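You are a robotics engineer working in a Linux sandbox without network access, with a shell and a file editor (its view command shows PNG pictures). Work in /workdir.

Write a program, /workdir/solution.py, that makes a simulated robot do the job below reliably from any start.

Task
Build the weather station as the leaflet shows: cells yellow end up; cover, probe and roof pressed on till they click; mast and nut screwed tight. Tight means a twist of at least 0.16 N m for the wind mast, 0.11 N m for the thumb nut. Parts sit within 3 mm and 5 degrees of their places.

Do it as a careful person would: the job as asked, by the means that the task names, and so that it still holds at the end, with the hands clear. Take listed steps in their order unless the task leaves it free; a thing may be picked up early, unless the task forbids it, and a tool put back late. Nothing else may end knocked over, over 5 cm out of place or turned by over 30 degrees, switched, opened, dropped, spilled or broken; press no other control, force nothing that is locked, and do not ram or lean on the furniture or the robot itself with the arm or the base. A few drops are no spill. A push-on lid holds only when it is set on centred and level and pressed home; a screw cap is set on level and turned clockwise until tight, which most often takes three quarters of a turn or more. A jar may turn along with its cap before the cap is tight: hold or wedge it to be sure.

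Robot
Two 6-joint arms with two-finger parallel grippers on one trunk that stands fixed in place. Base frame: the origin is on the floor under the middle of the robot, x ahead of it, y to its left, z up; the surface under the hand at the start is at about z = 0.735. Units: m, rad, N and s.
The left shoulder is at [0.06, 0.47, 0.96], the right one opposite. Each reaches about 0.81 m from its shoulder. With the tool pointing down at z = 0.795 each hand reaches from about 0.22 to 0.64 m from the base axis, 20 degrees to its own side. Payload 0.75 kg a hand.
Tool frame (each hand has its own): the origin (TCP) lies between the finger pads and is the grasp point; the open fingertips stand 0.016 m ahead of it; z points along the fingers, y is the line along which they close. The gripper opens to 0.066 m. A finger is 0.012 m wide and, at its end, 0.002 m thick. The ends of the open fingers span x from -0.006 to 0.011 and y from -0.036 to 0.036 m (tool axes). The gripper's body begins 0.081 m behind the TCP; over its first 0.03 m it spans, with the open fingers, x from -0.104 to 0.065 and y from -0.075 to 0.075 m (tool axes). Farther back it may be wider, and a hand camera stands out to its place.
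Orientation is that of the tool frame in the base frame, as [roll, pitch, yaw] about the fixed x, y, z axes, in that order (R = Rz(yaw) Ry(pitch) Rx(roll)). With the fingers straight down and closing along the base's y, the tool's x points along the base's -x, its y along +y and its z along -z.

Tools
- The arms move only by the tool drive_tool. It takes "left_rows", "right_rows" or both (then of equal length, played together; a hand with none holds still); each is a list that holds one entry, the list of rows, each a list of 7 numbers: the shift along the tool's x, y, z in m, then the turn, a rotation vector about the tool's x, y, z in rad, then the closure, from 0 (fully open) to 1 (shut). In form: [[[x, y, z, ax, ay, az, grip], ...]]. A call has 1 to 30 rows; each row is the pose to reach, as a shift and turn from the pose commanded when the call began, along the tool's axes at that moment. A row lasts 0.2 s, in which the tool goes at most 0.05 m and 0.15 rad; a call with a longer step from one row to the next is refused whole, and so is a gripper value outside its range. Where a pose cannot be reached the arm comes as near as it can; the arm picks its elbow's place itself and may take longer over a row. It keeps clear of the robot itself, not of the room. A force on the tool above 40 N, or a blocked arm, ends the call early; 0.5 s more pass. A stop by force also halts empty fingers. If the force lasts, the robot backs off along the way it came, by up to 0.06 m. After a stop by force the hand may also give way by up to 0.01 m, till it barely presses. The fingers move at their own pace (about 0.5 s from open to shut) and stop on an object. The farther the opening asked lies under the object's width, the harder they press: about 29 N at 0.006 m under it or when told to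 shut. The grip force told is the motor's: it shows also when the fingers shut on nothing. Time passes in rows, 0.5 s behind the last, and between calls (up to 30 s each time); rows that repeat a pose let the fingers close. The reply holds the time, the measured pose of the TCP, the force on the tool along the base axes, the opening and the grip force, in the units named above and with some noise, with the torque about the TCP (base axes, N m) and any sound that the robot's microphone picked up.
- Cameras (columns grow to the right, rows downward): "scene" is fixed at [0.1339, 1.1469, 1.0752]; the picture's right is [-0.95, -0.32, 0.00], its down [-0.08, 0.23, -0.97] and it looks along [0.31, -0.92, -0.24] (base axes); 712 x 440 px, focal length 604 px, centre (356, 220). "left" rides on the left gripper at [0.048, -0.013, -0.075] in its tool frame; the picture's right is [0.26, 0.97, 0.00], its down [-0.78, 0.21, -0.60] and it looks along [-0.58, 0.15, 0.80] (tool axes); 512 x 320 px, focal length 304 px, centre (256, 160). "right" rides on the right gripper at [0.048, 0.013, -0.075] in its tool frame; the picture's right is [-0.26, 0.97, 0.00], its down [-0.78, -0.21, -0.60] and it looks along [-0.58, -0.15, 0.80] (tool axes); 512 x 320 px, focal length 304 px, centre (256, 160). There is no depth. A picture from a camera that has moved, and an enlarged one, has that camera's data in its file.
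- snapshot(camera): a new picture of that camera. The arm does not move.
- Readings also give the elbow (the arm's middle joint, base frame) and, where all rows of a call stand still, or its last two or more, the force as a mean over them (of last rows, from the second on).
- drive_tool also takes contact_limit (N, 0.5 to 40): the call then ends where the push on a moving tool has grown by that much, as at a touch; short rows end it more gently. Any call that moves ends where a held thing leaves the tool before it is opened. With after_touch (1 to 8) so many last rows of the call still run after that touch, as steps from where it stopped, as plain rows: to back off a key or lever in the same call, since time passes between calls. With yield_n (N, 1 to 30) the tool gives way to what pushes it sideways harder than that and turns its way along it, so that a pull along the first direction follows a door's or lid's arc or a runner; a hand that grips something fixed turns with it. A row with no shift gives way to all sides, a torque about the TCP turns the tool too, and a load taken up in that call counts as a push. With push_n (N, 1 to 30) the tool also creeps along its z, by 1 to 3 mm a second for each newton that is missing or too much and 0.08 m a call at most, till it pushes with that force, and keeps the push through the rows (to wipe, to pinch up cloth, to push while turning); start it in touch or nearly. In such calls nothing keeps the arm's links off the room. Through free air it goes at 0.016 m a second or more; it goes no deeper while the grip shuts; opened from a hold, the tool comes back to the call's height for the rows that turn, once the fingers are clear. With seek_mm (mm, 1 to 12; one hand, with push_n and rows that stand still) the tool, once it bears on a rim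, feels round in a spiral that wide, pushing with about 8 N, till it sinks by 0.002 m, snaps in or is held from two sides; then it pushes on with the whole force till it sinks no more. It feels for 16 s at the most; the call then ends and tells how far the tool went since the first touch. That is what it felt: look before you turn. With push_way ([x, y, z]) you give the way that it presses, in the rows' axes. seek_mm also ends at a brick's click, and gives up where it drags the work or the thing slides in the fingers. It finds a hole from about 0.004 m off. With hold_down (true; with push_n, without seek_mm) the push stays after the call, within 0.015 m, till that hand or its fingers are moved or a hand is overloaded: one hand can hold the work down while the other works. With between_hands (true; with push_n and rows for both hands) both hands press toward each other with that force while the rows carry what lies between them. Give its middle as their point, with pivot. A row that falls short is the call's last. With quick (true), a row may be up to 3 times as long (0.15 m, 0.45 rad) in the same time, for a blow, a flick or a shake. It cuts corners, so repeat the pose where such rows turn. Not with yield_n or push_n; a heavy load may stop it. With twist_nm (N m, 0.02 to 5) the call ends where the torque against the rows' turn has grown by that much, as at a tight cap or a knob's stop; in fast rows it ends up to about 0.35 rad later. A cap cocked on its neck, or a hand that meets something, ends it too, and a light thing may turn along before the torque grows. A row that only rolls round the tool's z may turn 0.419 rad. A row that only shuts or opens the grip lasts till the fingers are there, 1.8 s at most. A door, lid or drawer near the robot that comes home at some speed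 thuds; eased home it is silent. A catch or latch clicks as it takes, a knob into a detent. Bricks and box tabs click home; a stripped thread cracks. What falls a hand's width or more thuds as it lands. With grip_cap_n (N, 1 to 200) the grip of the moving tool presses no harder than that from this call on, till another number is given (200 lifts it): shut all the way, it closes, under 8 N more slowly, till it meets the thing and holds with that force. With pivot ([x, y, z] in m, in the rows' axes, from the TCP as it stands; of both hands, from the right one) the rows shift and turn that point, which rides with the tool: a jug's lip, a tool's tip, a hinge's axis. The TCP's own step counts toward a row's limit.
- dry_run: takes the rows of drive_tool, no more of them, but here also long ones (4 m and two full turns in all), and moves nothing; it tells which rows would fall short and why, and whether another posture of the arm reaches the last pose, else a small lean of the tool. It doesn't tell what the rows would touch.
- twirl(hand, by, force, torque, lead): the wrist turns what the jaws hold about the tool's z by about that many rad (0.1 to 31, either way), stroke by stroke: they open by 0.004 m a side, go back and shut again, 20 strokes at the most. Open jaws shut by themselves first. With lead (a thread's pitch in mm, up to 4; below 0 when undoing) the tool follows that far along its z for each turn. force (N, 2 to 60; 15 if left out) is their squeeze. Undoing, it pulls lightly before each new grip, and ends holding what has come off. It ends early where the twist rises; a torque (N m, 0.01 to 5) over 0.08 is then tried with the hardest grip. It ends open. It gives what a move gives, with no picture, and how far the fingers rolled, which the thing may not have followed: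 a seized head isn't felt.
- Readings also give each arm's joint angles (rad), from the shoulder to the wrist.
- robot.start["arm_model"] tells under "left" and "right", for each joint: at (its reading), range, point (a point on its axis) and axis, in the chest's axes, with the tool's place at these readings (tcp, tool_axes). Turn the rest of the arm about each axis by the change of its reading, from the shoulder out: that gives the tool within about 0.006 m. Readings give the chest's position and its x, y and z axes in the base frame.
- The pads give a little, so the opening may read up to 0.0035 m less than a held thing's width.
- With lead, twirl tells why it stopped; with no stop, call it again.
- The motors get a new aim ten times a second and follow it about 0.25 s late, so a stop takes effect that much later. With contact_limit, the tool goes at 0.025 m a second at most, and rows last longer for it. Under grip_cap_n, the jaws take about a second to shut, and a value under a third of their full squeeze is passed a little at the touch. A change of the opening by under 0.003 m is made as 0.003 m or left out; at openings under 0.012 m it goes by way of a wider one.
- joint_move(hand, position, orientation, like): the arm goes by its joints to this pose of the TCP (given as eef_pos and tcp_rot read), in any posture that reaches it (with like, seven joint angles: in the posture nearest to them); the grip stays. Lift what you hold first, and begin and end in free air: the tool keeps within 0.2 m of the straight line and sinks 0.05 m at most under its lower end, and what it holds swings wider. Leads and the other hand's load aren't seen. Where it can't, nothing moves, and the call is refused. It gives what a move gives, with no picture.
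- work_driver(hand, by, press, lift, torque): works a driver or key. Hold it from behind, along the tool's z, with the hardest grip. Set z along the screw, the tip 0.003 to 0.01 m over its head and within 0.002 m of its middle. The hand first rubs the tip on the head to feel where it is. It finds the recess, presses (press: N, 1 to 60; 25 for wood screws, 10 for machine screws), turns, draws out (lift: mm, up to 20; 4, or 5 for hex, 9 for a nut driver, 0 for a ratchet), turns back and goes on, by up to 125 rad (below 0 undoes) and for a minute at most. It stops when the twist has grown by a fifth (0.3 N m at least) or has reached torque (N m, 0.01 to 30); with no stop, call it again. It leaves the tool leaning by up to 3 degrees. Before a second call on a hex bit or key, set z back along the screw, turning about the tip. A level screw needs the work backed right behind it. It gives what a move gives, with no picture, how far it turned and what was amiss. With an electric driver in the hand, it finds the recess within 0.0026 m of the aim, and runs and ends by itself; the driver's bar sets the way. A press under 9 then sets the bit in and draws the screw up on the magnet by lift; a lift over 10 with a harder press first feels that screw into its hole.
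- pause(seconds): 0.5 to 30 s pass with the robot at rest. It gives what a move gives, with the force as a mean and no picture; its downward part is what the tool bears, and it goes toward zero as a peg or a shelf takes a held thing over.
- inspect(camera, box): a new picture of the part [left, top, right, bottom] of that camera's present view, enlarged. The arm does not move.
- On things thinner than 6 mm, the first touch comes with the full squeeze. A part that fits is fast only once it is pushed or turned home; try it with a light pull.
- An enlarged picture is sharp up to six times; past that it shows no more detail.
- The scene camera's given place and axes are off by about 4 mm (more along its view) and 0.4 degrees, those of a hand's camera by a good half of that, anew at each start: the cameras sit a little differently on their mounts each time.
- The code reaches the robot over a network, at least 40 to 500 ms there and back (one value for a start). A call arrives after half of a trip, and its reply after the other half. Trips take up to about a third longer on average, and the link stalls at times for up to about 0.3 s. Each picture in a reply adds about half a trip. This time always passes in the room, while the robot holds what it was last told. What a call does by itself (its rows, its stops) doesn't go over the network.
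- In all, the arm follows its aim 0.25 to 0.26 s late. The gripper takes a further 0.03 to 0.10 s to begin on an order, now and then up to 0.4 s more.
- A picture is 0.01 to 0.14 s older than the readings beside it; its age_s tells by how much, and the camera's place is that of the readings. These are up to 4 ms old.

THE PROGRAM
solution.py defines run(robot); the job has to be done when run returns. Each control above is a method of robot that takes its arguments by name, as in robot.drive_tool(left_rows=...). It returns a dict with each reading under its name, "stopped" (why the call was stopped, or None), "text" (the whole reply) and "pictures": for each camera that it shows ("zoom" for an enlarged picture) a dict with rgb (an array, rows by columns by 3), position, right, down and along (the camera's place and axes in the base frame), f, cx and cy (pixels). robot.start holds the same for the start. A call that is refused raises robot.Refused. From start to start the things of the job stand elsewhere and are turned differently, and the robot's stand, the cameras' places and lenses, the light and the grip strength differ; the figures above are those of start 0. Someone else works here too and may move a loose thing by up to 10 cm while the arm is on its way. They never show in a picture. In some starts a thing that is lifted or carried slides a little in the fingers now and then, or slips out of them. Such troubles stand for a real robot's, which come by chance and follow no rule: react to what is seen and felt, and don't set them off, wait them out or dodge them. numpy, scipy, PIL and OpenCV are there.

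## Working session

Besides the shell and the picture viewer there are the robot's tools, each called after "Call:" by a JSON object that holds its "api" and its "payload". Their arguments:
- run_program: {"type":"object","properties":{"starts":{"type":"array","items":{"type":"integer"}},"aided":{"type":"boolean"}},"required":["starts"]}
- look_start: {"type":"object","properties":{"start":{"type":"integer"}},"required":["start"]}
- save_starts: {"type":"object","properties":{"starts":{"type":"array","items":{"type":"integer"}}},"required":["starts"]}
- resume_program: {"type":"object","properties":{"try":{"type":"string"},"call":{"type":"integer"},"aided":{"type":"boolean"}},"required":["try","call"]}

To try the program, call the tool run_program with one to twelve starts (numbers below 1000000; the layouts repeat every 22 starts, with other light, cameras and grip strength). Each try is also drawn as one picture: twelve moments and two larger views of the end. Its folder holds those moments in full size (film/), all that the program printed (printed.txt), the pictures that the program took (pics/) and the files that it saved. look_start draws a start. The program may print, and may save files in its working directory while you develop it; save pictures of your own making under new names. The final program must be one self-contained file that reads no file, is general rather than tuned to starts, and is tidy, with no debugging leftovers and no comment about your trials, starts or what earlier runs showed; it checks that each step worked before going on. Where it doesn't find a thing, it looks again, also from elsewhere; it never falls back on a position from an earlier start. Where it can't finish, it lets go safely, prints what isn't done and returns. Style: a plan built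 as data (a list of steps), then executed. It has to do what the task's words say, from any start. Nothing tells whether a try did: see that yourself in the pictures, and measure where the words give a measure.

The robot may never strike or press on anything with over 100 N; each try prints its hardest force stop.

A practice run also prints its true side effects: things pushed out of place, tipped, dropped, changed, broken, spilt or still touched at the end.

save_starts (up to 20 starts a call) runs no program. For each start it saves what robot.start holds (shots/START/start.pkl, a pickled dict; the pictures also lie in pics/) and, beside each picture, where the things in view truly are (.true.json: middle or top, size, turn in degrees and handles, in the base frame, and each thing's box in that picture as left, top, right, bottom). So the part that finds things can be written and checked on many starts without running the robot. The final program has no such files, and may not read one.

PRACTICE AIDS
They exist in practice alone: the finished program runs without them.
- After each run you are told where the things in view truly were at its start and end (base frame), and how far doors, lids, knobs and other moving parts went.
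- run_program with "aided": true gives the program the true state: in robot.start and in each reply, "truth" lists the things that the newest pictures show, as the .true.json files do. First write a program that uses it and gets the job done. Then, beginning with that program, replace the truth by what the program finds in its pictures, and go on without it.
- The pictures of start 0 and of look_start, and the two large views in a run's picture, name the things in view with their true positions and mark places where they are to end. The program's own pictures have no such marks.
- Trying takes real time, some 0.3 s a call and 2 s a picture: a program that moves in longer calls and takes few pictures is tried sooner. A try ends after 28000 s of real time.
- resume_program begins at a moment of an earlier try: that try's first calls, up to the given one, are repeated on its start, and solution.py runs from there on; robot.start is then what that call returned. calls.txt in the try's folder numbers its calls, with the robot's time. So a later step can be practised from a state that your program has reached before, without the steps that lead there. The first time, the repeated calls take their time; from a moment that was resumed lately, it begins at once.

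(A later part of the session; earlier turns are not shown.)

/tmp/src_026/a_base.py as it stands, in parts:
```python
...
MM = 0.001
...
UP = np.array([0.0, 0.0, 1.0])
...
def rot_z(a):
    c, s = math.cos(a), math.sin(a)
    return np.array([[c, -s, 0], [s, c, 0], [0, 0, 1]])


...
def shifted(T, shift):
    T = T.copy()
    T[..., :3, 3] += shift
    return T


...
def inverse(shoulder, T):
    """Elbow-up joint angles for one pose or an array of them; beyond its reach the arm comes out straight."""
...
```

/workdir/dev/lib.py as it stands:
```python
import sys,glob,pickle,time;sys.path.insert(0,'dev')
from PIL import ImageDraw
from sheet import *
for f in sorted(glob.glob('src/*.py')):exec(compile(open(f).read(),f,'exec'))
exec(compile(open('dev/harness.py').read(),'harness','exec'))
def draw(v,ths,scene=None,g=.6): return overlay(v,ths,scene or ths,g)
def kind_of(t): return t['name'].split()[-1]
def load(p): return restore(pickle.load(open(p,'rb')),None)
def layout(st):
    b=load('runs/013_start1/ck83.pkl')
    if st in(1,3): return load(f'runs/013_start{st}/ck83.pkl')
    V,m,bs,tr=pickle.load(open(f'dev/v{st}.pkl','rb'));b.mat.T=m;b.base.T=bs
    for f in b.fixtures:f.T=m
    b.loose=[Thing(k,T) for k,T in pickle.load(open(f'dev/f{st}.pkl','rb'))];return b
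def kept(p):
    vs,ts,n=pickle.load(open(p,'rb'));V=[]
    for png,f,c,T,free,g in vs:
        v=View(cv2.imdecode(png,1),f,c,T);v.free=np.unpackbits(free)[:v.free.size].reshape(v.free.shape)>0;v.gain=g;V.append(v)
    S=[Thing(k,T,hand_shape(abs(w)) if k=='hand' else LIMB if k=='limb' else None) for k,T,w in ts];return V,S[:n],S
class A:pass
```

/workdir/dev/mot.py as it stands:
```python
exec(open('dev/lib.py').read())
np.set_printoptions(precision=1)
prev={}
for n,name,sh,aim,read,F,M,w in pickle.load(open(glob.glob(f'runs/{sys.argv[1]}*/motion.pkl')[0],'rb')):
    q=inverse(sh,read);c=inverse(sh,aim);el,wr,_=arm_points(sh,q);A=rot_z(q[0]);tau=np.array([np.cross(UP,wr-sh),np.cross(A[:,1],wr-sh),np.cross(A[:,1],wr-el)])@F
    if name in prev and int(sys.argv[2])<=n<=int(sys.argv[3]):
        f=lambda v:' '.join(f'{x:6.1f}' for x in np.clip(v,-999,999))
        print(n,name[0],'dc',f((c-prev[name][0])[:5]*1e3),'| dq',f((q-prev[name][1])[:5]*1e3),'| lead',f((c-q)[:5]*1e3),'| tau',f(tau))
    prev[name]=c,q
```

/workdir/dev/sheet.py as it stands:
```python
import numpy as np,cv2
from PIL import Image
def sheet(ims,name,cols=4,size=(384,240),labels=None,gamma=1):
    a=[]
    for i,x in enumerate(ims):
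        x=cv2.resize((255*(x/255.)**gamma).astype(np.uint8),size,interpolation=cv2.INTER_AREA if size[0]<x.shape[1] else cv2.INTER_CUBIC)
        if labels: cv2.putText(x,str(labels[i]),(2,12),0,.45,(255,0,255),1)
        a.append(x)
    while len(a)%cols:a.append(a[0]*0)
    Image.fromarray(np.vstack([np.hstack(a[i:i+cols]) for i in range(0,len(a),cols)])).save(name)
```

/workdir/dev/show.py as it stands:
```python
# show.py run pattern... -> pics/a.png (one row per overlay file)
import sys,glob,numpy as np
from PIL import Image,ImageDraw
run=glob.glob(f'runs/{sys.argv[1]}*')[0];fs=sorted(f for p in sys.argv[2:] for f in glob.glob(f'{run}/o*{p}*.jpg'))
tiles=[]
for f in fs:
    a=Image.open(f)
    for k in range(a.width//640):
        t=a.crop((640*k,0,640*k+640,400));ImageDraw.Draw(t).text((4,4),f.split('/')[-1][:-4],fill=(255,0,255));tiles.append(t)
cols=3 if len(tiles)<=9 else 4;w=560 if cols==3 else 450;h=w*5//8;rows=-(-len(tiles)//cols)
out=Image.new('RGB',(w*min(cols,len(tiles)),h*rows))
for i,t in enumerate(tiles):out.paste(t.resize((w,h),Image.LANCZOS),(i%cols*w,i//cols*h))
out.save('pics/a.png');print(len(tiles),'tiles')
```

```bash
cd /workdir; tail -n +9 runs/028_start3/log.txt | cut -c1-200 | grep -v "swoop\|  shut" | sed 's/ (the readings are from.*//' | head -230
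```

```text
at [-0.2 -0.4 -0.3]mm [-0.2  0.   0.2]deg
width 16.60 18 [-0.4 -0.8 -0.3]mm [-0.2  0.1  0.2]deg
lifted 16.60
measure (0.9098360655737705, 111) (0.776536312849162, 139) [104, 95.79, 89.28] in hand [ 1.3 -0.8 -0.4]mm [0.4 0.2 0. ]deg base [ 0.2 -1.6  0.5]mm [0.1 0.  0. ]deg host [ 0.2 -1.6  0.5]mm [0.1 0.  0. 
aligned [ 0.2  0.2 12.4]
    low [0.7 0.4] 11.80 f 0.00 F [-0.02 -0.64  3.8 ]
    low [0.5 0.1] 10.30 f 0.00 F [-4.74 -0.18  2.7 ]
    low [0.5 0.2] 9.10 f 0.00 F [-2.42  0.09  3.9 ]
    low [-0.1  0.2] 6.00 f 0.00 F [ 5.67 -0.74  3.3 ]
    low [0.3 0.7] 5.80 f 0.00 F [ 8.57 -1.5   7.6 ]
    low [0.2 1. ] 5.80 f 1.20 F [-3.75 -0.09  6.2 ]
lowered True False [-0.7  0.4  5.8]
sweep 15.00 -63.00
  first -62.30 pad [-2.   1.5  3.7] M [0.06 0.09 0.1 ] F [-17.77  -0.76   1.5 ] w 16.60
  stroke -62.40 pad [-2.1  1.6  0.4] M [ 0.28 -0.18  0.18] F [-29.95  -0.75   1.8 ] w 16.60
  stroke -62.50 pad [-3.1  1.8  0.1] M [0.23 0.04 0.17] F [-28.58  -0.5    2.6 ] w 16.60
  stroke -62.40 pad [-1.8  2.   1.3] M [ 0.23 -0.04  0.18] F [-28.22  -1.15   1.1 ] w 16.60
  stroke -62.30 pad [-2.3  2.1 -2. ] M [ 0.24 -0.15  0.17] F [-29.78   0.02   0.8 ] w 16.60
  stroke -62.10 pad [-1.7  2.2  1. ] M [ 0.28 -0.12  0.18] F [-27.93  -1.07   2.5 ] w 16.60
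  stroke -62.20 pad [-1.7  2.2  1.3] M [ 0.24 -0.16  0.18] F [-28.04  -0.23   1.9 ] w 16.60
  stroke -62.10 pad [-1.7  2.5  0.4] M [ 0.25 -0.13  0.17] F [-27.82  -1.35   1.5 ] w 16.60
  stroke -62.40 pad [-2.6  2.5  0.7] M [ 0.28 -0.2   0.19] F [-29.16  -0.54   2.1 ] w 16.60
  stroke -62.30 pad [-2.2  2.6  1. ] M [ 0.23 -0.11  0.14] F [-28.27   0.21   1.  ] w 16.60
  stroke -62.00 pad [-2.5  2.5  0.1] M [ 0.25 -0.05  0.17] F [-27.3   -0.01   1.3 ] w 16.60
  stroke -62.60 pad [-2.7  2.5  1. ] M [0.29 0.05 0.17] F [-27.04  -0.18   1.1 ] w 16.60
  stroke -61.90 pad [-2.5  2.5  0.6] M [ 0.11 -0.13  0.17] F [-29.28  -0.4    1.5 ] w 16.60
  stroke -62.30 pad [-2.8  2.6  1.1] M [ 0.2  -0.1   0.13] F [-23.86  -0.35   2.7 ] w 16.80
  stroke -62.30 pad [-1.7  3.   1.8] M [ 0.23 -0.14  0.17] F [-29.05   0.27   2.4 ] w 16.60
  stroke -61.80 pad [-2.2  2.9  1.6] M [ 0.24 -0.11  0.16] F [-25.56  -0.34   2.2 ] w 16.60
  stroke -62.10 pad [-1.8  3.2  2. ] M [0.14 0.02 0.16] F [-19.36  -0.32   3.  ] w 16.60
  stroke -62.10 pad [-2.4  2.8  1.1] M [ 0.16 -0.15  0.14] F [-24.48  -1.36   0.7 ] w 16.60
  stroke -61.20 pad [-1.9  3.1  1.8] M [ 0.22 -0.14  0.38] F [-25.51  -1.01   1.7 ] w 16.60
  stroke -61.60 pad [-1.8  3.   1.3] M [ 0.28 -0.08  0.36] F [-25.    -1.53   1.2 ] w 16.60
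  stroke -61.50 pad [-1.3  2.8  2. ] M [ 0.26 -0.14  0.29] F [-24.6   -1.26   1.1 ] w 16.60
  stroke -61.90 pad [-1.8  2.9  1. ] M [ 0.29 -0.1   0.3 ] F [-25.38  -1.69   0.  ] w 16.60
  stroke -61.60 pad [-0.8  3.1  1.4] M [ 0.26 -0.04  0.34] F [-24.87  -1.72   0.8 ] w 16.60
  stroke -61.80 pad [-1.6  2.8  1.5] M [ 0.23 -0.08  0.3 ] F [-23.88  -1.19   1.4 ] w 16.60
  stroke -61.70 pad [-1.1  3.   1.6] M [ 0.25 -0.11  0.33] F [-25.29  -1.68   2.  ] w 16.60
  stroke -61.60 pad [-0.8  3.1  2.2] M [ 0.27 -0.06  0.3 ] F [-26.22  -0.49   1.1 ] w 16.60
  stroke -61.70 pad [-0.8  3.1  1.9] M [ 0.2  -0.05  0.31] F [-11.51  -0.83   1.3 ] w 16.60
  stroke -61.60 pad [-1.2  3.3  1.6] M [ 0.28 -0.05  0.25] F [-24.64  -1.55   0.7 ] w 16.60
  stroke -61.70 pad [-2.2  2.9 -1. ] M [ 0.24 -0.07  0.29] F [-26.67  -0.7    0.6 ] w 16.60
  stroke -61.60 pad [-1.3  3.1  2.1] M [ 0.23 -0.1   0.29] F [-24.55  -0.81   0.4 ] w 16.60
  stroke -61.80 pad [-1.1  2.9  2. ] M [ 0.29 -0.06  0.33] F [-25.62  -1.39   0.7 ] w 16.60
  more 13.80 pad [ 2.2 -1.5 -0.2] M [-0.07  0.2   0.25] F [35.31 -2.06 -3.1 ] w 16.60
  more 11.70 pad [ 1.5 -1.6 -0.1] M [-0.1   0.32  0.38] F [35.27 -0.21 -4.1 ] w 16.60
  more 9.90 pad [ 1.3 -1.6 -0.1] M [-0.08  0.27  0.31] F [31.81 -1.37 -3.  ] w 16.60
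  more 8.00 pad [ 1.2 -1.3 -0.1] M [-0.09  0.31  0.32] F [31.   -0.01 -3.7 ] w 16.60
  more 5.50 pad [ 0.7 -1.9 -0.2] M [-0.26  0.23  0.26] F [34.7  -0.25 -4.8 ] w 16.60
  more 3.90 pad [ 0.7 -1.7 -0.3] M [-0.08  0.34  0.25] F [29.64 -1.03 -3.4 ] w 16.60
  more 1.80 pad [ 0.4 -1.9 -0.2] M [-0.09  0.23  0.23] F [32.01 -0.74 -4.9 ] w 16.80
  more -0.10 pad [ 0.3 -1.6 -0.2] M [-0.09  0.27  0.25] F [29.51 -0.82 -3.2 ] w 16.60
  more -1.50 pad [ 0.4 -1.4 -0.6] M [-0.17  0.2   0.27] F [28.33 -2.28 -2.  ] w 16.60
  more -3.70 pad [ 0.1 -1.6 -0.5] M [-0.14  0.29  0.32] F [29.93 -1.27 -4.5 ] w 16.60
  more -5.60 pad [-0.2 -1.5 -0.5] M [-0.11  0.2   0.32] F [27.28 -1.3  -4.  ] w 16.60
  more -7.50 pad [-0.4 -1.5 -0.5] M [-0.16  0.25  0.34] F [26.16 -1.83 -2.8 ] w 16.60
after (0.8198198198198198, 91) [-1.4 -0.2  0.6] [-0.1 -0.2]
== checkpoint 839 done t=1228
examine rotor (0.8258426966292135, 147) 0.66 [0.2 1.5 0.7]mm [-1.  1.  0.]deg
hold right 40.00 Style(tilt=0.6981317007977318, roll=0, span=21.6, low=20, azimuth=None, along=None, endwise=False) 0.69 direct
pre (0.825, 66) 0.73 [ 0.1 -0.9 -0.8]mm [ 0.1 -0.  -0. ]deg
at [-0.2  0.2 -0.4]mm [-0.3  0.1 -0. ]deg
width 20.50 21.60 [-0.7  0.4 -0.4]mm [-0.1  0.1  0.1]deg
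lifted 20.50
measure (0.7577092511013216, 172) (0.9074074074074074, 49) [167, 119.97000000000001, 154.38] in hand [ 0.3 -0.3 -0.7]mm [0.  0.4 0.1]deg base [ 0.1  0.3 -0. ]mm [0. 0. 0.]deg host [0.7 2.  0.4]mm [-0.
aligned [-0.9 -0.7 75.7]
    low [ 0.8 -0.5] 74.80 f 0.00 F [28.5  -0.04  2.6 ]
    low [0.3 0.4] 75.00 f 0.00 F [23.12 -0.7   1.2 ]
    low [-0.3 -0.3] 71.90 f 1.20 F [ 4.8  -0.61 -5.2 ]
    low [-0.3 -0.5] 71.90 f 0.76 F [ 4.1   0.25 -2.8 ]
    low [ 0.  -0.7] 71.70 f 2.14 F [24.75  0.34  3.2 ]
lowered False False [-0.4 -1.1 71.7]
measure (0.7822222222222223, 176) (0.8793103448275862, 51) [168, 125.55000000000001, 156.24] in hand [-0.3  0.3 -0.3]mm [-0.3 -0.1 -0.5]deg base [-0.   0.2 -0. ]mm [0. 0. 0.]deg host [-0.   0.1  0.1]m
aligned [ 0.4  0.4 76.1]
    low [-0.6 -0.2] 73.40 f 0.00 F [30.4  -0.39  1.2 ]
    low [-1.  -0.3] 71.30 f 0.00 F [28.99 -0.24  2.  ]
    low [-0.5  0.1] 71.70 f 0.00 F [23.48 -0.19  2.  ]
    low [-1.9 -0.6] 67.00 f 1.20 F [-2.9  -0.61 -7.  ]
    low [-0.9 -0.2] 64.40 f 0.12 F [16.2  0.5 -2.3]
    low [-0.8 -0.2] 57.90 f 0.00 F [28.92 -0.16  0.9 ]
    low [-0.4  0.4] 56.90 f 0.00 F [10.04 -0.22 -0.2 ]
    low [-0.   0.4] 56.50 f 0.00 F [20.37  0.68  2.1 ]
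    low [-1.  -0.7] 55.30 f 1.20 F [-2.91 -0.75 -5.7 ]
    low [-1.  -0.7] 55.40 f 1.51 F [15.84  0.44  0.5 ]
    low [-1.1 -0.9] 53.10 f 3.09 F [26.23 -0.14  1.2 ]
    low [-1.  -0.9] 52.80 f 2.97 F [22.69 -0.68  2.9 ]
    low [-2.9 -1. ] 50.70 f 4.91 F [15.06 -0.05  1.2 ]
    low [-3.6 -1. ] 48.90 f 4.87 F [20.79 -0.17  3.9 ]
    low [-3. -1.] 48.10 f 4.96 F [22.98  0.03  5.4 ]
    low [-3.3 -1. ] 47.40 f 5.44 F [9.9  0.06 0.6 ]
    low [-3.7 -0.7] 45.70 f 5.96 F [20.86 -0.38  5.  ]
    low [-5.2 -1.4] 42.50 f 6.08 F [13.57 -0.68  2.6 ]
    low [-5.3 -1.4] 42.40 f 5.60 F [-5.8  -0.66 -1.2 ]
    low [-6.  -1.3] 40.20 f 8.20 F [12.31  1.03  4.1 ]
    low [-8.1 -1.7] 36.40 f 8.12 F [-7.92  0.35 -1.4 ]
    low [-8.1 -1.5] 34.30 f 7.39 F [11.24 -0.3   4.1 ]
    low [-7.5 -1.6] 33.30 f 7.35 F [ 6.72 -0.27  3.3 ]
    low [-7.3 -1.9] 32.80 f 7.75 F [ 8.06 -0.21  5.3 ]
lowered True False [-3.  -6.4 32.8]
after (0.6990291262135923, 72) [-0.   0.4  1.3] [-0.   0.1]
== checkpoint 916 done t=1567
examine ring (0.8319327731092437, 198) 0.65 [ 0.6  2.1 -1.1]mm [0.5 3.5 6.7]deg
hold right 40.00 Style(tilt=0.6981317007977318, roll=0, span=22, low=2, azimuth=None, along=None, endwise=False) 0.70 direct
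pre (0.8484848484848485, 84) 0.81 [ 0.3 -0.8 -0.3]mm [0. 0. 0.]deg
at [ 0.4 -0.7 -0.2]mm [0.4 0.1 0. ]deg
width 20.70 22 [-0.3 -1.2 -0.5]mm [0.  0.4 0. ]deg
lifted 20.70
measure (0.5864978902953587, 139) (0.9365079365079365, 59) [144, 42.78, 37.2] in hand [-0.5  0.5 -1.2]mm [-1.3  3.1  0.9]deg base [0. 0. 0.]mm [0. 0. 0.]deg host [-0.5 -0.2 -1.3]mm [-0.1 -0.   0. ]deg
aligned [ 0.1  0.4 45.3]
    low [-0.7 -0.6] 43.40 f 0.00 F [ 3.75 -0.32  5.5 ]
    low [-0.7 -0.6] 40.40 f 0.00 F [-5.59  0.44  2.4 ]
    low [-0.6 -0.5] 37.70 f 0.00 F [5.02 0.26 4.9 ]
    low [-0.4 -0.3] 32.60 f 0.00 F [ 4.46 -0.73  4.  ]
    low [-0.2 -0.4] 27.00 f 0.00 F [ 2.56 -1.11  5.1 ]
    low [-0.7 -0.3] 19.70 f 0.00 F [ 4.17 -0.17  4.3 ]
    low [-0.4 -0.3] 14.70 f 0.00 F [2.75 0.66 5.7 ]
    low [-0.6 -0.4] 9.40 f 0.00 F [2.97 0.31 5.2 ]
    low [-0.1 -0.1] 3.30 f 0.00 F [-0.14 -0.14  4.2 ]
    low [-0.2  0.5] 2.80 f 0.00 F [ 3.32 -0.04  7.9 ]
    low [0.1 0.4] 2.70 f 1.20 F [ 0.29 -1.13  7.  ]
    low [-0.5  0.1] 2.40 f 2.70 F [-8.77  0.05  6.3 ]
    low [-0.6 -0.2] 0.20 f 4.58 F [-0.49 -0.78  8.2 ]
    low [-0.6 -0.2] -0.00 f 4.49 F [ 7.71  0.15 11.4 ]
lowered True False [-0.4 -0.2 -0. ]
after (0.6936416184971098, 120) [ 0.3 -0.6  2.2] [-0.5  0.6]
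== checkpoint 961 done t=1766
examine vane (0.746031746031746, 94) 0.96 [0.3 1.8 0.9]mm [0.4 2.2 0.2]deg
hold right 40.00 Style(tilt=0.6981317007977318, roll=0, span=22, low=14, azimuth=None, along=None, endwise=False) 1.11 direct
pre (0.8163265306122449, 40) 0.95 [ 0.3 -0.9 -0.9]mm [ 0.1 -0.1 -0.1]deg
at [ 0.4  0.4 -0.4]mm [-0.   0.2 -0.2]deg
width 20.50 22 [-1.   0.2 -0.5]mm [-0.1  0.4 -0.2]deg
lifted 20.50
measure (0.7078651685393258, 126) (0.9411764705882353, 32) [123, 109.74000000000001, 107.88000000000001] in hand [ 0.1 -0.6  1.5]mm [0.8 0.8 0.8]deg base [0. 0. 0.]mm [0. 0. 0.]deg host [-0.2 -0.3  0.
aligned [ 0.7 -0.2 36.7]
    low [-0.7  0.4] 34.60 f 0.00 F [ 3.17 -0.81  4.3 ]
    low [-0.3  0.6] 33.40 f 0.00 F [ 2.54 -0.31  4.8 ]
    low [-0.4  0.9] 32.60 f 0.00 F [ 2.26 -0.59  4.9 ]
    low [-0.3  0.8] 31.70 f 0.00 F [ 3.24 -1.16  4.3 ]
    low [-0.5  0.5] 30.60 f 0.00 F [ 1.9  -1.08  5.9 ]
    low [-0.6  0.4] 28.10 f 0.00 F [ 3.11 -0.03  5.3 ]
    low [-0.4  0.6] 23.70 f 0.00 F [ 2.12 -0.3   5.2 ]
    low [-0.4  0.4] 16.80 f 0.00 F [-6.3  -0.29  2.  ]
    low [-0.4  0.8] 11.80 f 0.00 F [3.04 0.32 5.9 ]
    low [-0.2  0.7] 6.70 f 0.00 F [ 3.24 -1.16  4.1 ]
    low [-0.3  0.6] 5.80 f 0.00 F [ 2.54 -0.73  4.8 ]
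    low [-0.3  0.6] 5.80 f 0.00 F [1.91 0.19 6.  ]
    low [-0.5  0.5] 3.40 f 1.20 F [ 1.98 -0.44  4.8 ]
    low [-0.5  0.1] 1.90 f 1.04 F [ 3.11 -0.31  4.4 ]
    low [-0.3  0.4] 1.40 f 1.24 F [ 3.67 -0.46  7.  ]
lowered True False [0.1 0.1 1.4]
after (0.7383177570093458, 79) [ 0.1 -0.2  2.6] [-0.4  0.2]
== checkpoint 1011 done t=1956
examine nut (0.8103448275862069, 141) 0.79 [-0.3  1.   1.2]mm [-1.7  0.7  7.8]deg
hold right 40.00 Style(tilt=0.6981317007977318, roll=0, span=26, low=2.5, azimuth=None, along=None, endwise=False) 0.51 direct
pre (0.7727272727272727, 68) 0.90 [ 0.3 -0.3 -0.9]mm [ 0. -0.  0.]deg
at [-0.9  0.7  0.4]mm [-0.1  0.2  0. ]deg
width 25.00 26 [-1.4 -0.1  0.6]mm [-0.   0.   0.1]deg
lifted 25.00
measure (0.8351648351648352, 152) (0.9629629629629629, 26) [160, 151.59, 149.73000000000002] in hand [ 0.6  0.  -0.7]mm [-0.3  1.   0.1]deg base [0. 0. 0.]mm [0. 0. 0.]deg host [0.  0.2 0.7]mm [0.2 0.
aligned [ 0.8  0.  13.2]
    low [-1.4  1.1] 9.60 f 0.00 F [ 6.39 -0.79  4.8 ]
    low [-1.   1.4] 9.50 f 0.00 F [ 4.74 -1.5   6.3 ]
lowered False False [-0.9  0.2  9.5]
measure (0.8486486486486486, 157) (0.967741935483871, 30) [163, 150.66, 150.66] in hand [-1.  -0.7  0.4]mm [ 0.1 -0.5  1. ]deg base [0. 0. 0.]mm [0. 0. 0.]deg host [-1.3 -0.3  0.3]mm [-0.1  0.1 -0. ]d
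aligned [-0.6 -0.4 13.7]
    low [0.1 0.2] 11.70 f 0.00 F [ 3.85 -0.27  4.1 ]
    low [0.8 0. ] 9.70 f 0.00 F [ 6.83 -1.25  6.1 ]
    low [0.8 0.3] 9.70 f 0.00 F [ 5.33 -1.01  6.8 ]
lowered False False [-0.3  0.4  9.7]
measure (0.8579234972677595, 157) (0.8928571428571429, 25) [164, 152.52, 149.73000000000002] in hand [ 0.6  0.7 -0.3]mm [ 0.1 -1.6  0.2]deg base [0. 0. 0.]mm [0. 0. 0.]deg host [ 1.2  0.7 -0.4]mm [0. 
aligned [ 0.1 -0.1 12.6]
    low [-0.3 -0.3] 11.00 f 0.00 F [32.5  -0.26  1.6 ]
    low [-0.5 -0.4] 10.70 f 0.00 F [31.39  0.29  2.1 ]
    low [-0.5 -0.4] 10.70 f 1.20 F [27.92  0.25  2.6 ]
lowered False False [ 0.2 -0.8 10.7]
measure (0.8864864864864865, 164) (0.9259259259259259, 25) [159, 147.87, 149.73000000000002] in hand [-0.5  0.3 -0.2]mm [-0.5  1.4  0.4]deg base [0. 0. 0.]mm [0. 0. 0.]deg host [ 1.1  1.  -0.4]mm [-0.
aligned [ 0.2  0.6 12.4]
    low [-0.4  0.6] 12.20 f 0.00 F [14.88 -0.75 -1.7 ]
    low [-0.1  0.6] 11.70 f 1.20 F [24.9  -0.11  1.  ]
    low [-1.6 -0.6] 11.40 f 2.70 F [-3.37  0.52 -2.7 ]
lowered False False [-0.3 -1.  11.4]
```

```bash
cd /workdir; export OMP_NUM_THREADS=1 OPENBLAS_NUM_THREADS=1
ls runs/028_start3/*.jpg | sed 's/.*\///' | tr '\n' ' '; python3 dev/show.py 028 hover_nut hover_ring
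```

```text
o0661_look_mast.jpg o0664_pre_mast.jpg o0676_hover_mast.jpg o0690_s.jpg o0707_s.jpg o0724_s.jpg o0741_s.jpg o0758_s.jpg o0775_s.jpg o0792_s.jpg o0809_s.jpg o0817_tight.jpg o0834_over.jpg o0839_done_mast.jpg o0846_look_rotor.jpg o0849_pre_rotor.jpg o0863_hover_rotor.jpg o0885_hover_rotor.jpg o0916_done_rotor.jpg o0924_look_ring.jpg o0928_pre_ring.jpg o0939_hover_ring.jpg o0961_done_ring.jpg o0969_look_vane.jpg o0973_pre_vane.jpg o0987_hover_vane.jpg o1011_done_vane.jpg o1019_look_nut.jpg o1023_pre_nut.jpg o1034_hover_nut.jpg o1048_hover_nut.jpg o1061_hover_nut.jpg o1075_hover_nut.jpg 15 tiles
```

View /workdir/pics/a.png

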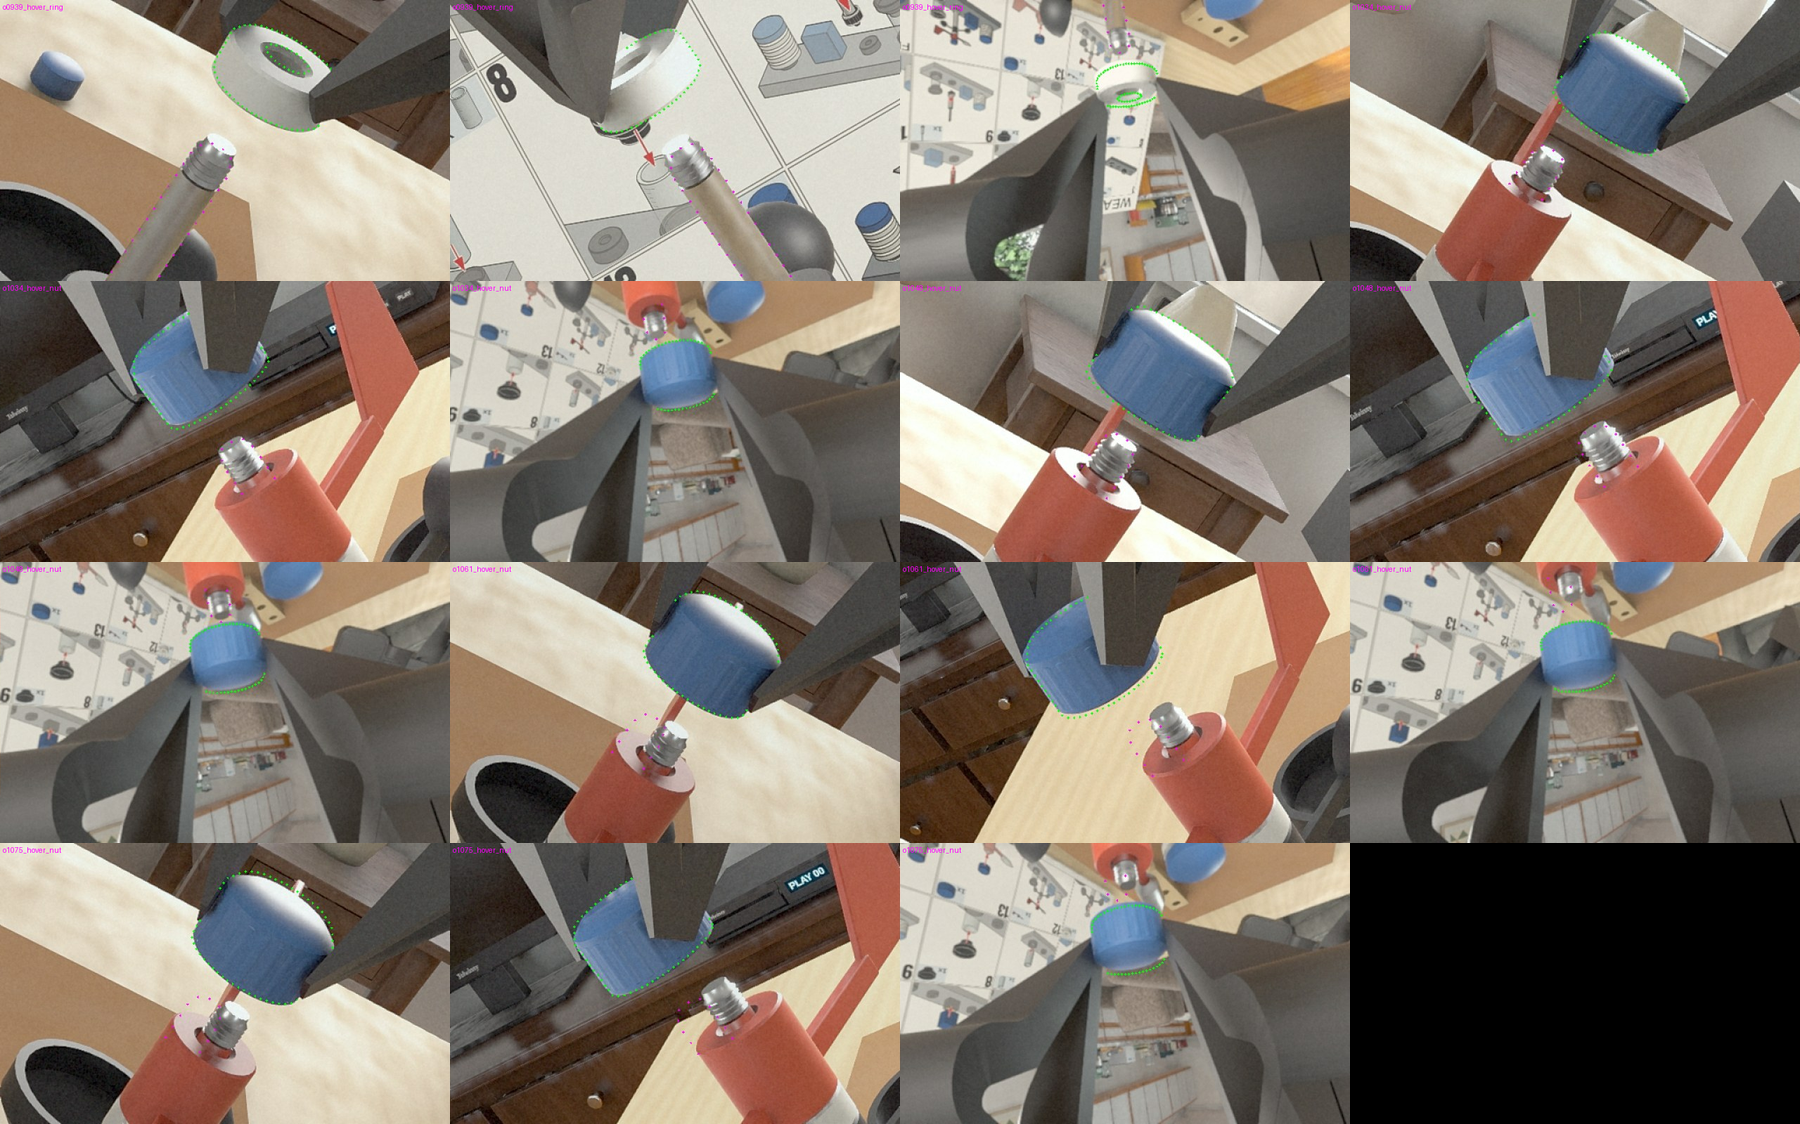

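```bash
cd /workdir; export OMP_NUM_THREADS=1 OPENBLAS_NUM_THREADS=1; python3 dev/mot.py 028 886 903; cat > /tmp/e.py <<'E'
exec(open('dev/lib.py').read())
M=pickle.load(open('runs/028_start3/motion.pkl','rb'))
for n,name,sh,aim,read,F,Mo,w in M:
    if n in(684,866,890,905,945,992,1039,1053,1066,1080):
        q=inverse(sh,read);print(n,name,q,'rate mrad/mm',(inverse(sh,shifted(read,-MM*UP))-q)*1e3,F@rot_z(q[0]))
E
python3 /tmp/e.py
```

```text
886 r dc    1.3   -8.1   -4.2    3.4    9.1 | dq   -1.7   15.0  -29.4    3.1   25.4 | lead    3.5  -43.8    2.8   -4.0  -13.5 | tau    0.1    4.2   -0.6
887 r dc   -0.2   -2.8   26.2    0.2  -24.4 | dq   -0.8   -1.3   23.8    0.1  -24.4 | lead    4.1  -45.3    5.2   -3.9  -13.4 | tau   -0.6    4.1   -0.5
888 r dc    0.0    0.1    6.6   -0.1   -6.6 | dq    1.0   -1.0    9.9   -2.4   -6.9 | lead    3.1  -44.2    1.8   -1.6  -13.1 | tau   -0.4    4.5   -0.4
889 r dc    0.0    0.2    8.7   -0.1   -8.9 | dq    0.2   -3.5   14.3    0.3  -12.8 | lead    2.9  -40.5   -3.9   -2.0   -9.1 | tau   -0.3    3.8   -0.8
890 r dc    0.0    0.2    6.5   -0.1   -6.8 | dq    0.5    0.2   -0.2   -2.0   -3.0 | lead    2.4  -40.5    2.9   -0.1  -12.9 | tau   -0.2    2.9   -0.7
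891 r dc   -0.0    3.4    1.4    0.2    5.6 | dq    0.1   -0.6   13.7    2.4   -6.1 | lead    2.3  -36.5   -9.4   -2.4   -1.2 | tau   -0.3    3.4    2.1
892 r dc    0.0   -2.3   11.9   -0.3  -18.9 | dq    0.6    0.0   11.3   -4.8  -17.3 | lead    1.8  -38.8   -8.9    2.1   -2.8 | tau    0.2    3.9    0.5
893 r dc    0.0    1.7   21.4   -0.4  -24.1 | dq   -0.0   -0.3   23.6   -1.0  -26.3 | lead    1.8  -36.8  -11.1    2.7   -0.6 | tau   -0.2    4.0   -0.9
894 r dc    0.0    2.4   17.2   -0.3  -19.7 | dq    0.1   -1.8    9.2   -0.2  -13.4 | lead    1.7  -32.6   -3.1    2.6   -6.8 | tau   -0.2    1.6   -0.2
895 r dc   -0.0    0.4    2.5   -0.1   -3.0 | dq   -0.5    0.9    0.2    0.4   -2.1 | lead    2.2  -33.0   -0.7    2.1   -7.7 | tau    0.3    1.9   -1.1
896 r dc    0.0    1.6   -9.4    0.4   18.1 | dq    0.9   -0.7    2.3   -3.6    5.4 | lead    1.3  -30.7  -12.4    6.0    4.9 | tau   -0.4    2.7    1.8
897 r dc   -0.0    1.4    3.9   -0.0   -2.6 | dq    0.0   -0.0   -0.3    0.0    0.3 | lead    1.3  -29.4   -8.2    6.0    2.1 | tau    0.1    2.1   -0.5
898 r dc    0.0    4.5    3.1    0.2    5.9 | dq    0.1    0.6    6.1   -1.3   -5.7 | lead    1.2  -25.5  -11.2    7.5   13.7 | tau   -0.2    3.3   -1.0
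899 r dc    0.0    0.6    5.7   -0.1   -7.4 | dq    0.1   -0.2    1.8   -1.2   -2.5 | lead    1.1  -24.7   -7.3    8.6    8.9 | tau   -0.5    1.8   -1.5
900 r dc   -0.0    5.7    5.0    0.2    6.0 | dq    0.2   -0.2    4.3    7.1    2.8 | lead    0.9  -18.9   -6.6    1.6   12.1 | tau   -0.1    1.6   -0.8
901 r dc    0.0    0.8    5.2   -0.1   -6.4 | dq    0.4    1.9    0.9    1.5    1.2 | lead    0.5  -19.9   -2.2    0.0    4.5 | tau   -0.2    0.9   -1.7
902 r dc   -0.0    1.1    4.6   -0.1   -5.0 | dq   -0.7   -0.7    5.6    0.3   -9.0 | lead    1.1  -18.2   -3.2   -0.3    8.5 | tau   -0.1    0.4   -2.3
903 r dc    0.0    1.8    3.0    0.0   -0.6 | dq    0.0   -1.0    4.2    0.9   -3.1 | lead    1.1  -15.4   -4.5   -1.2   11.0 | tau   -0.0    1.1   -0.5
684 right [ 0.71  0.97  0.77  0.36  0.87 -0.67] rate mrad/mm [ 0.    1.05  1.34  0.7  -2.23 -1.1 ] [ 5.66 -0.79  3.3 ]
866 right [ 0.8   0.77  0.8  -0.04  0.85  0.02] rate mrad/mm [ 0.    0.03  3.28 -0.1  -3.31  0.16] [29.7  -0.43  2.6 ]
890 right [ 0.8   0.77  0.83 -0.04  0.83  0.02] rate mrad/mm [ 0.    0.12  3.11 -0.11 -3.23  0.17] [23.47 -0.41  2.  ]
905 right [ 0.81  0.76  0.92 -0.04  0.75  0.02] rate mrad/mm [ 0.    0.57  2.31 -0.12 -2.87  0.16] [13.56 -0.84  2.6 ]
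945 right [ 0.78  0.74  0.97  0.06  0.68 -0.16] rate mrad/mm [ 0.    0.64  2.2   0.21 -2.83 -0.27] [5.02 0.22 4.9 ]
992 right [ 0.8   0.75  0.87 -0.05  0.8   0.04] rate mrad/mm [ 0.    0.26  2.87 -0.14 -3.12  0.21] [ 3.17 -0.84  4.3 ]
1039 right [ 0.71  0.82  0.77  0.37  0.92 -0.6 ] rate mrad/mm [ 0.    0.13  3.09  0.89 -3.   -1.46] [4.01 0.39 5.1 ]
1053 right [ 0.72  0.81  0.79  0.34  0.9  -0.59] rate mrad/mm [ 0.    0.22  2.93  0.85 -2.96 -1.36] [ 6.83 -1.29  6.1 ]
1066 right [ 0.72  0.85  0.71  0.31  0.96 -0.55] rate mrad/mm [ 0.   -0.06  3.45  0.72 -3.23 -1.25] [32.49 -0.51  1.6 ]
1080 right [ 0.72  0.83  0.76  0.33  0.91 -0.58] rate mrad/mm [ 0.    0.12  3.12  0.81 -3.06 -1.32] [24.9  -0.37  1.  ]
```

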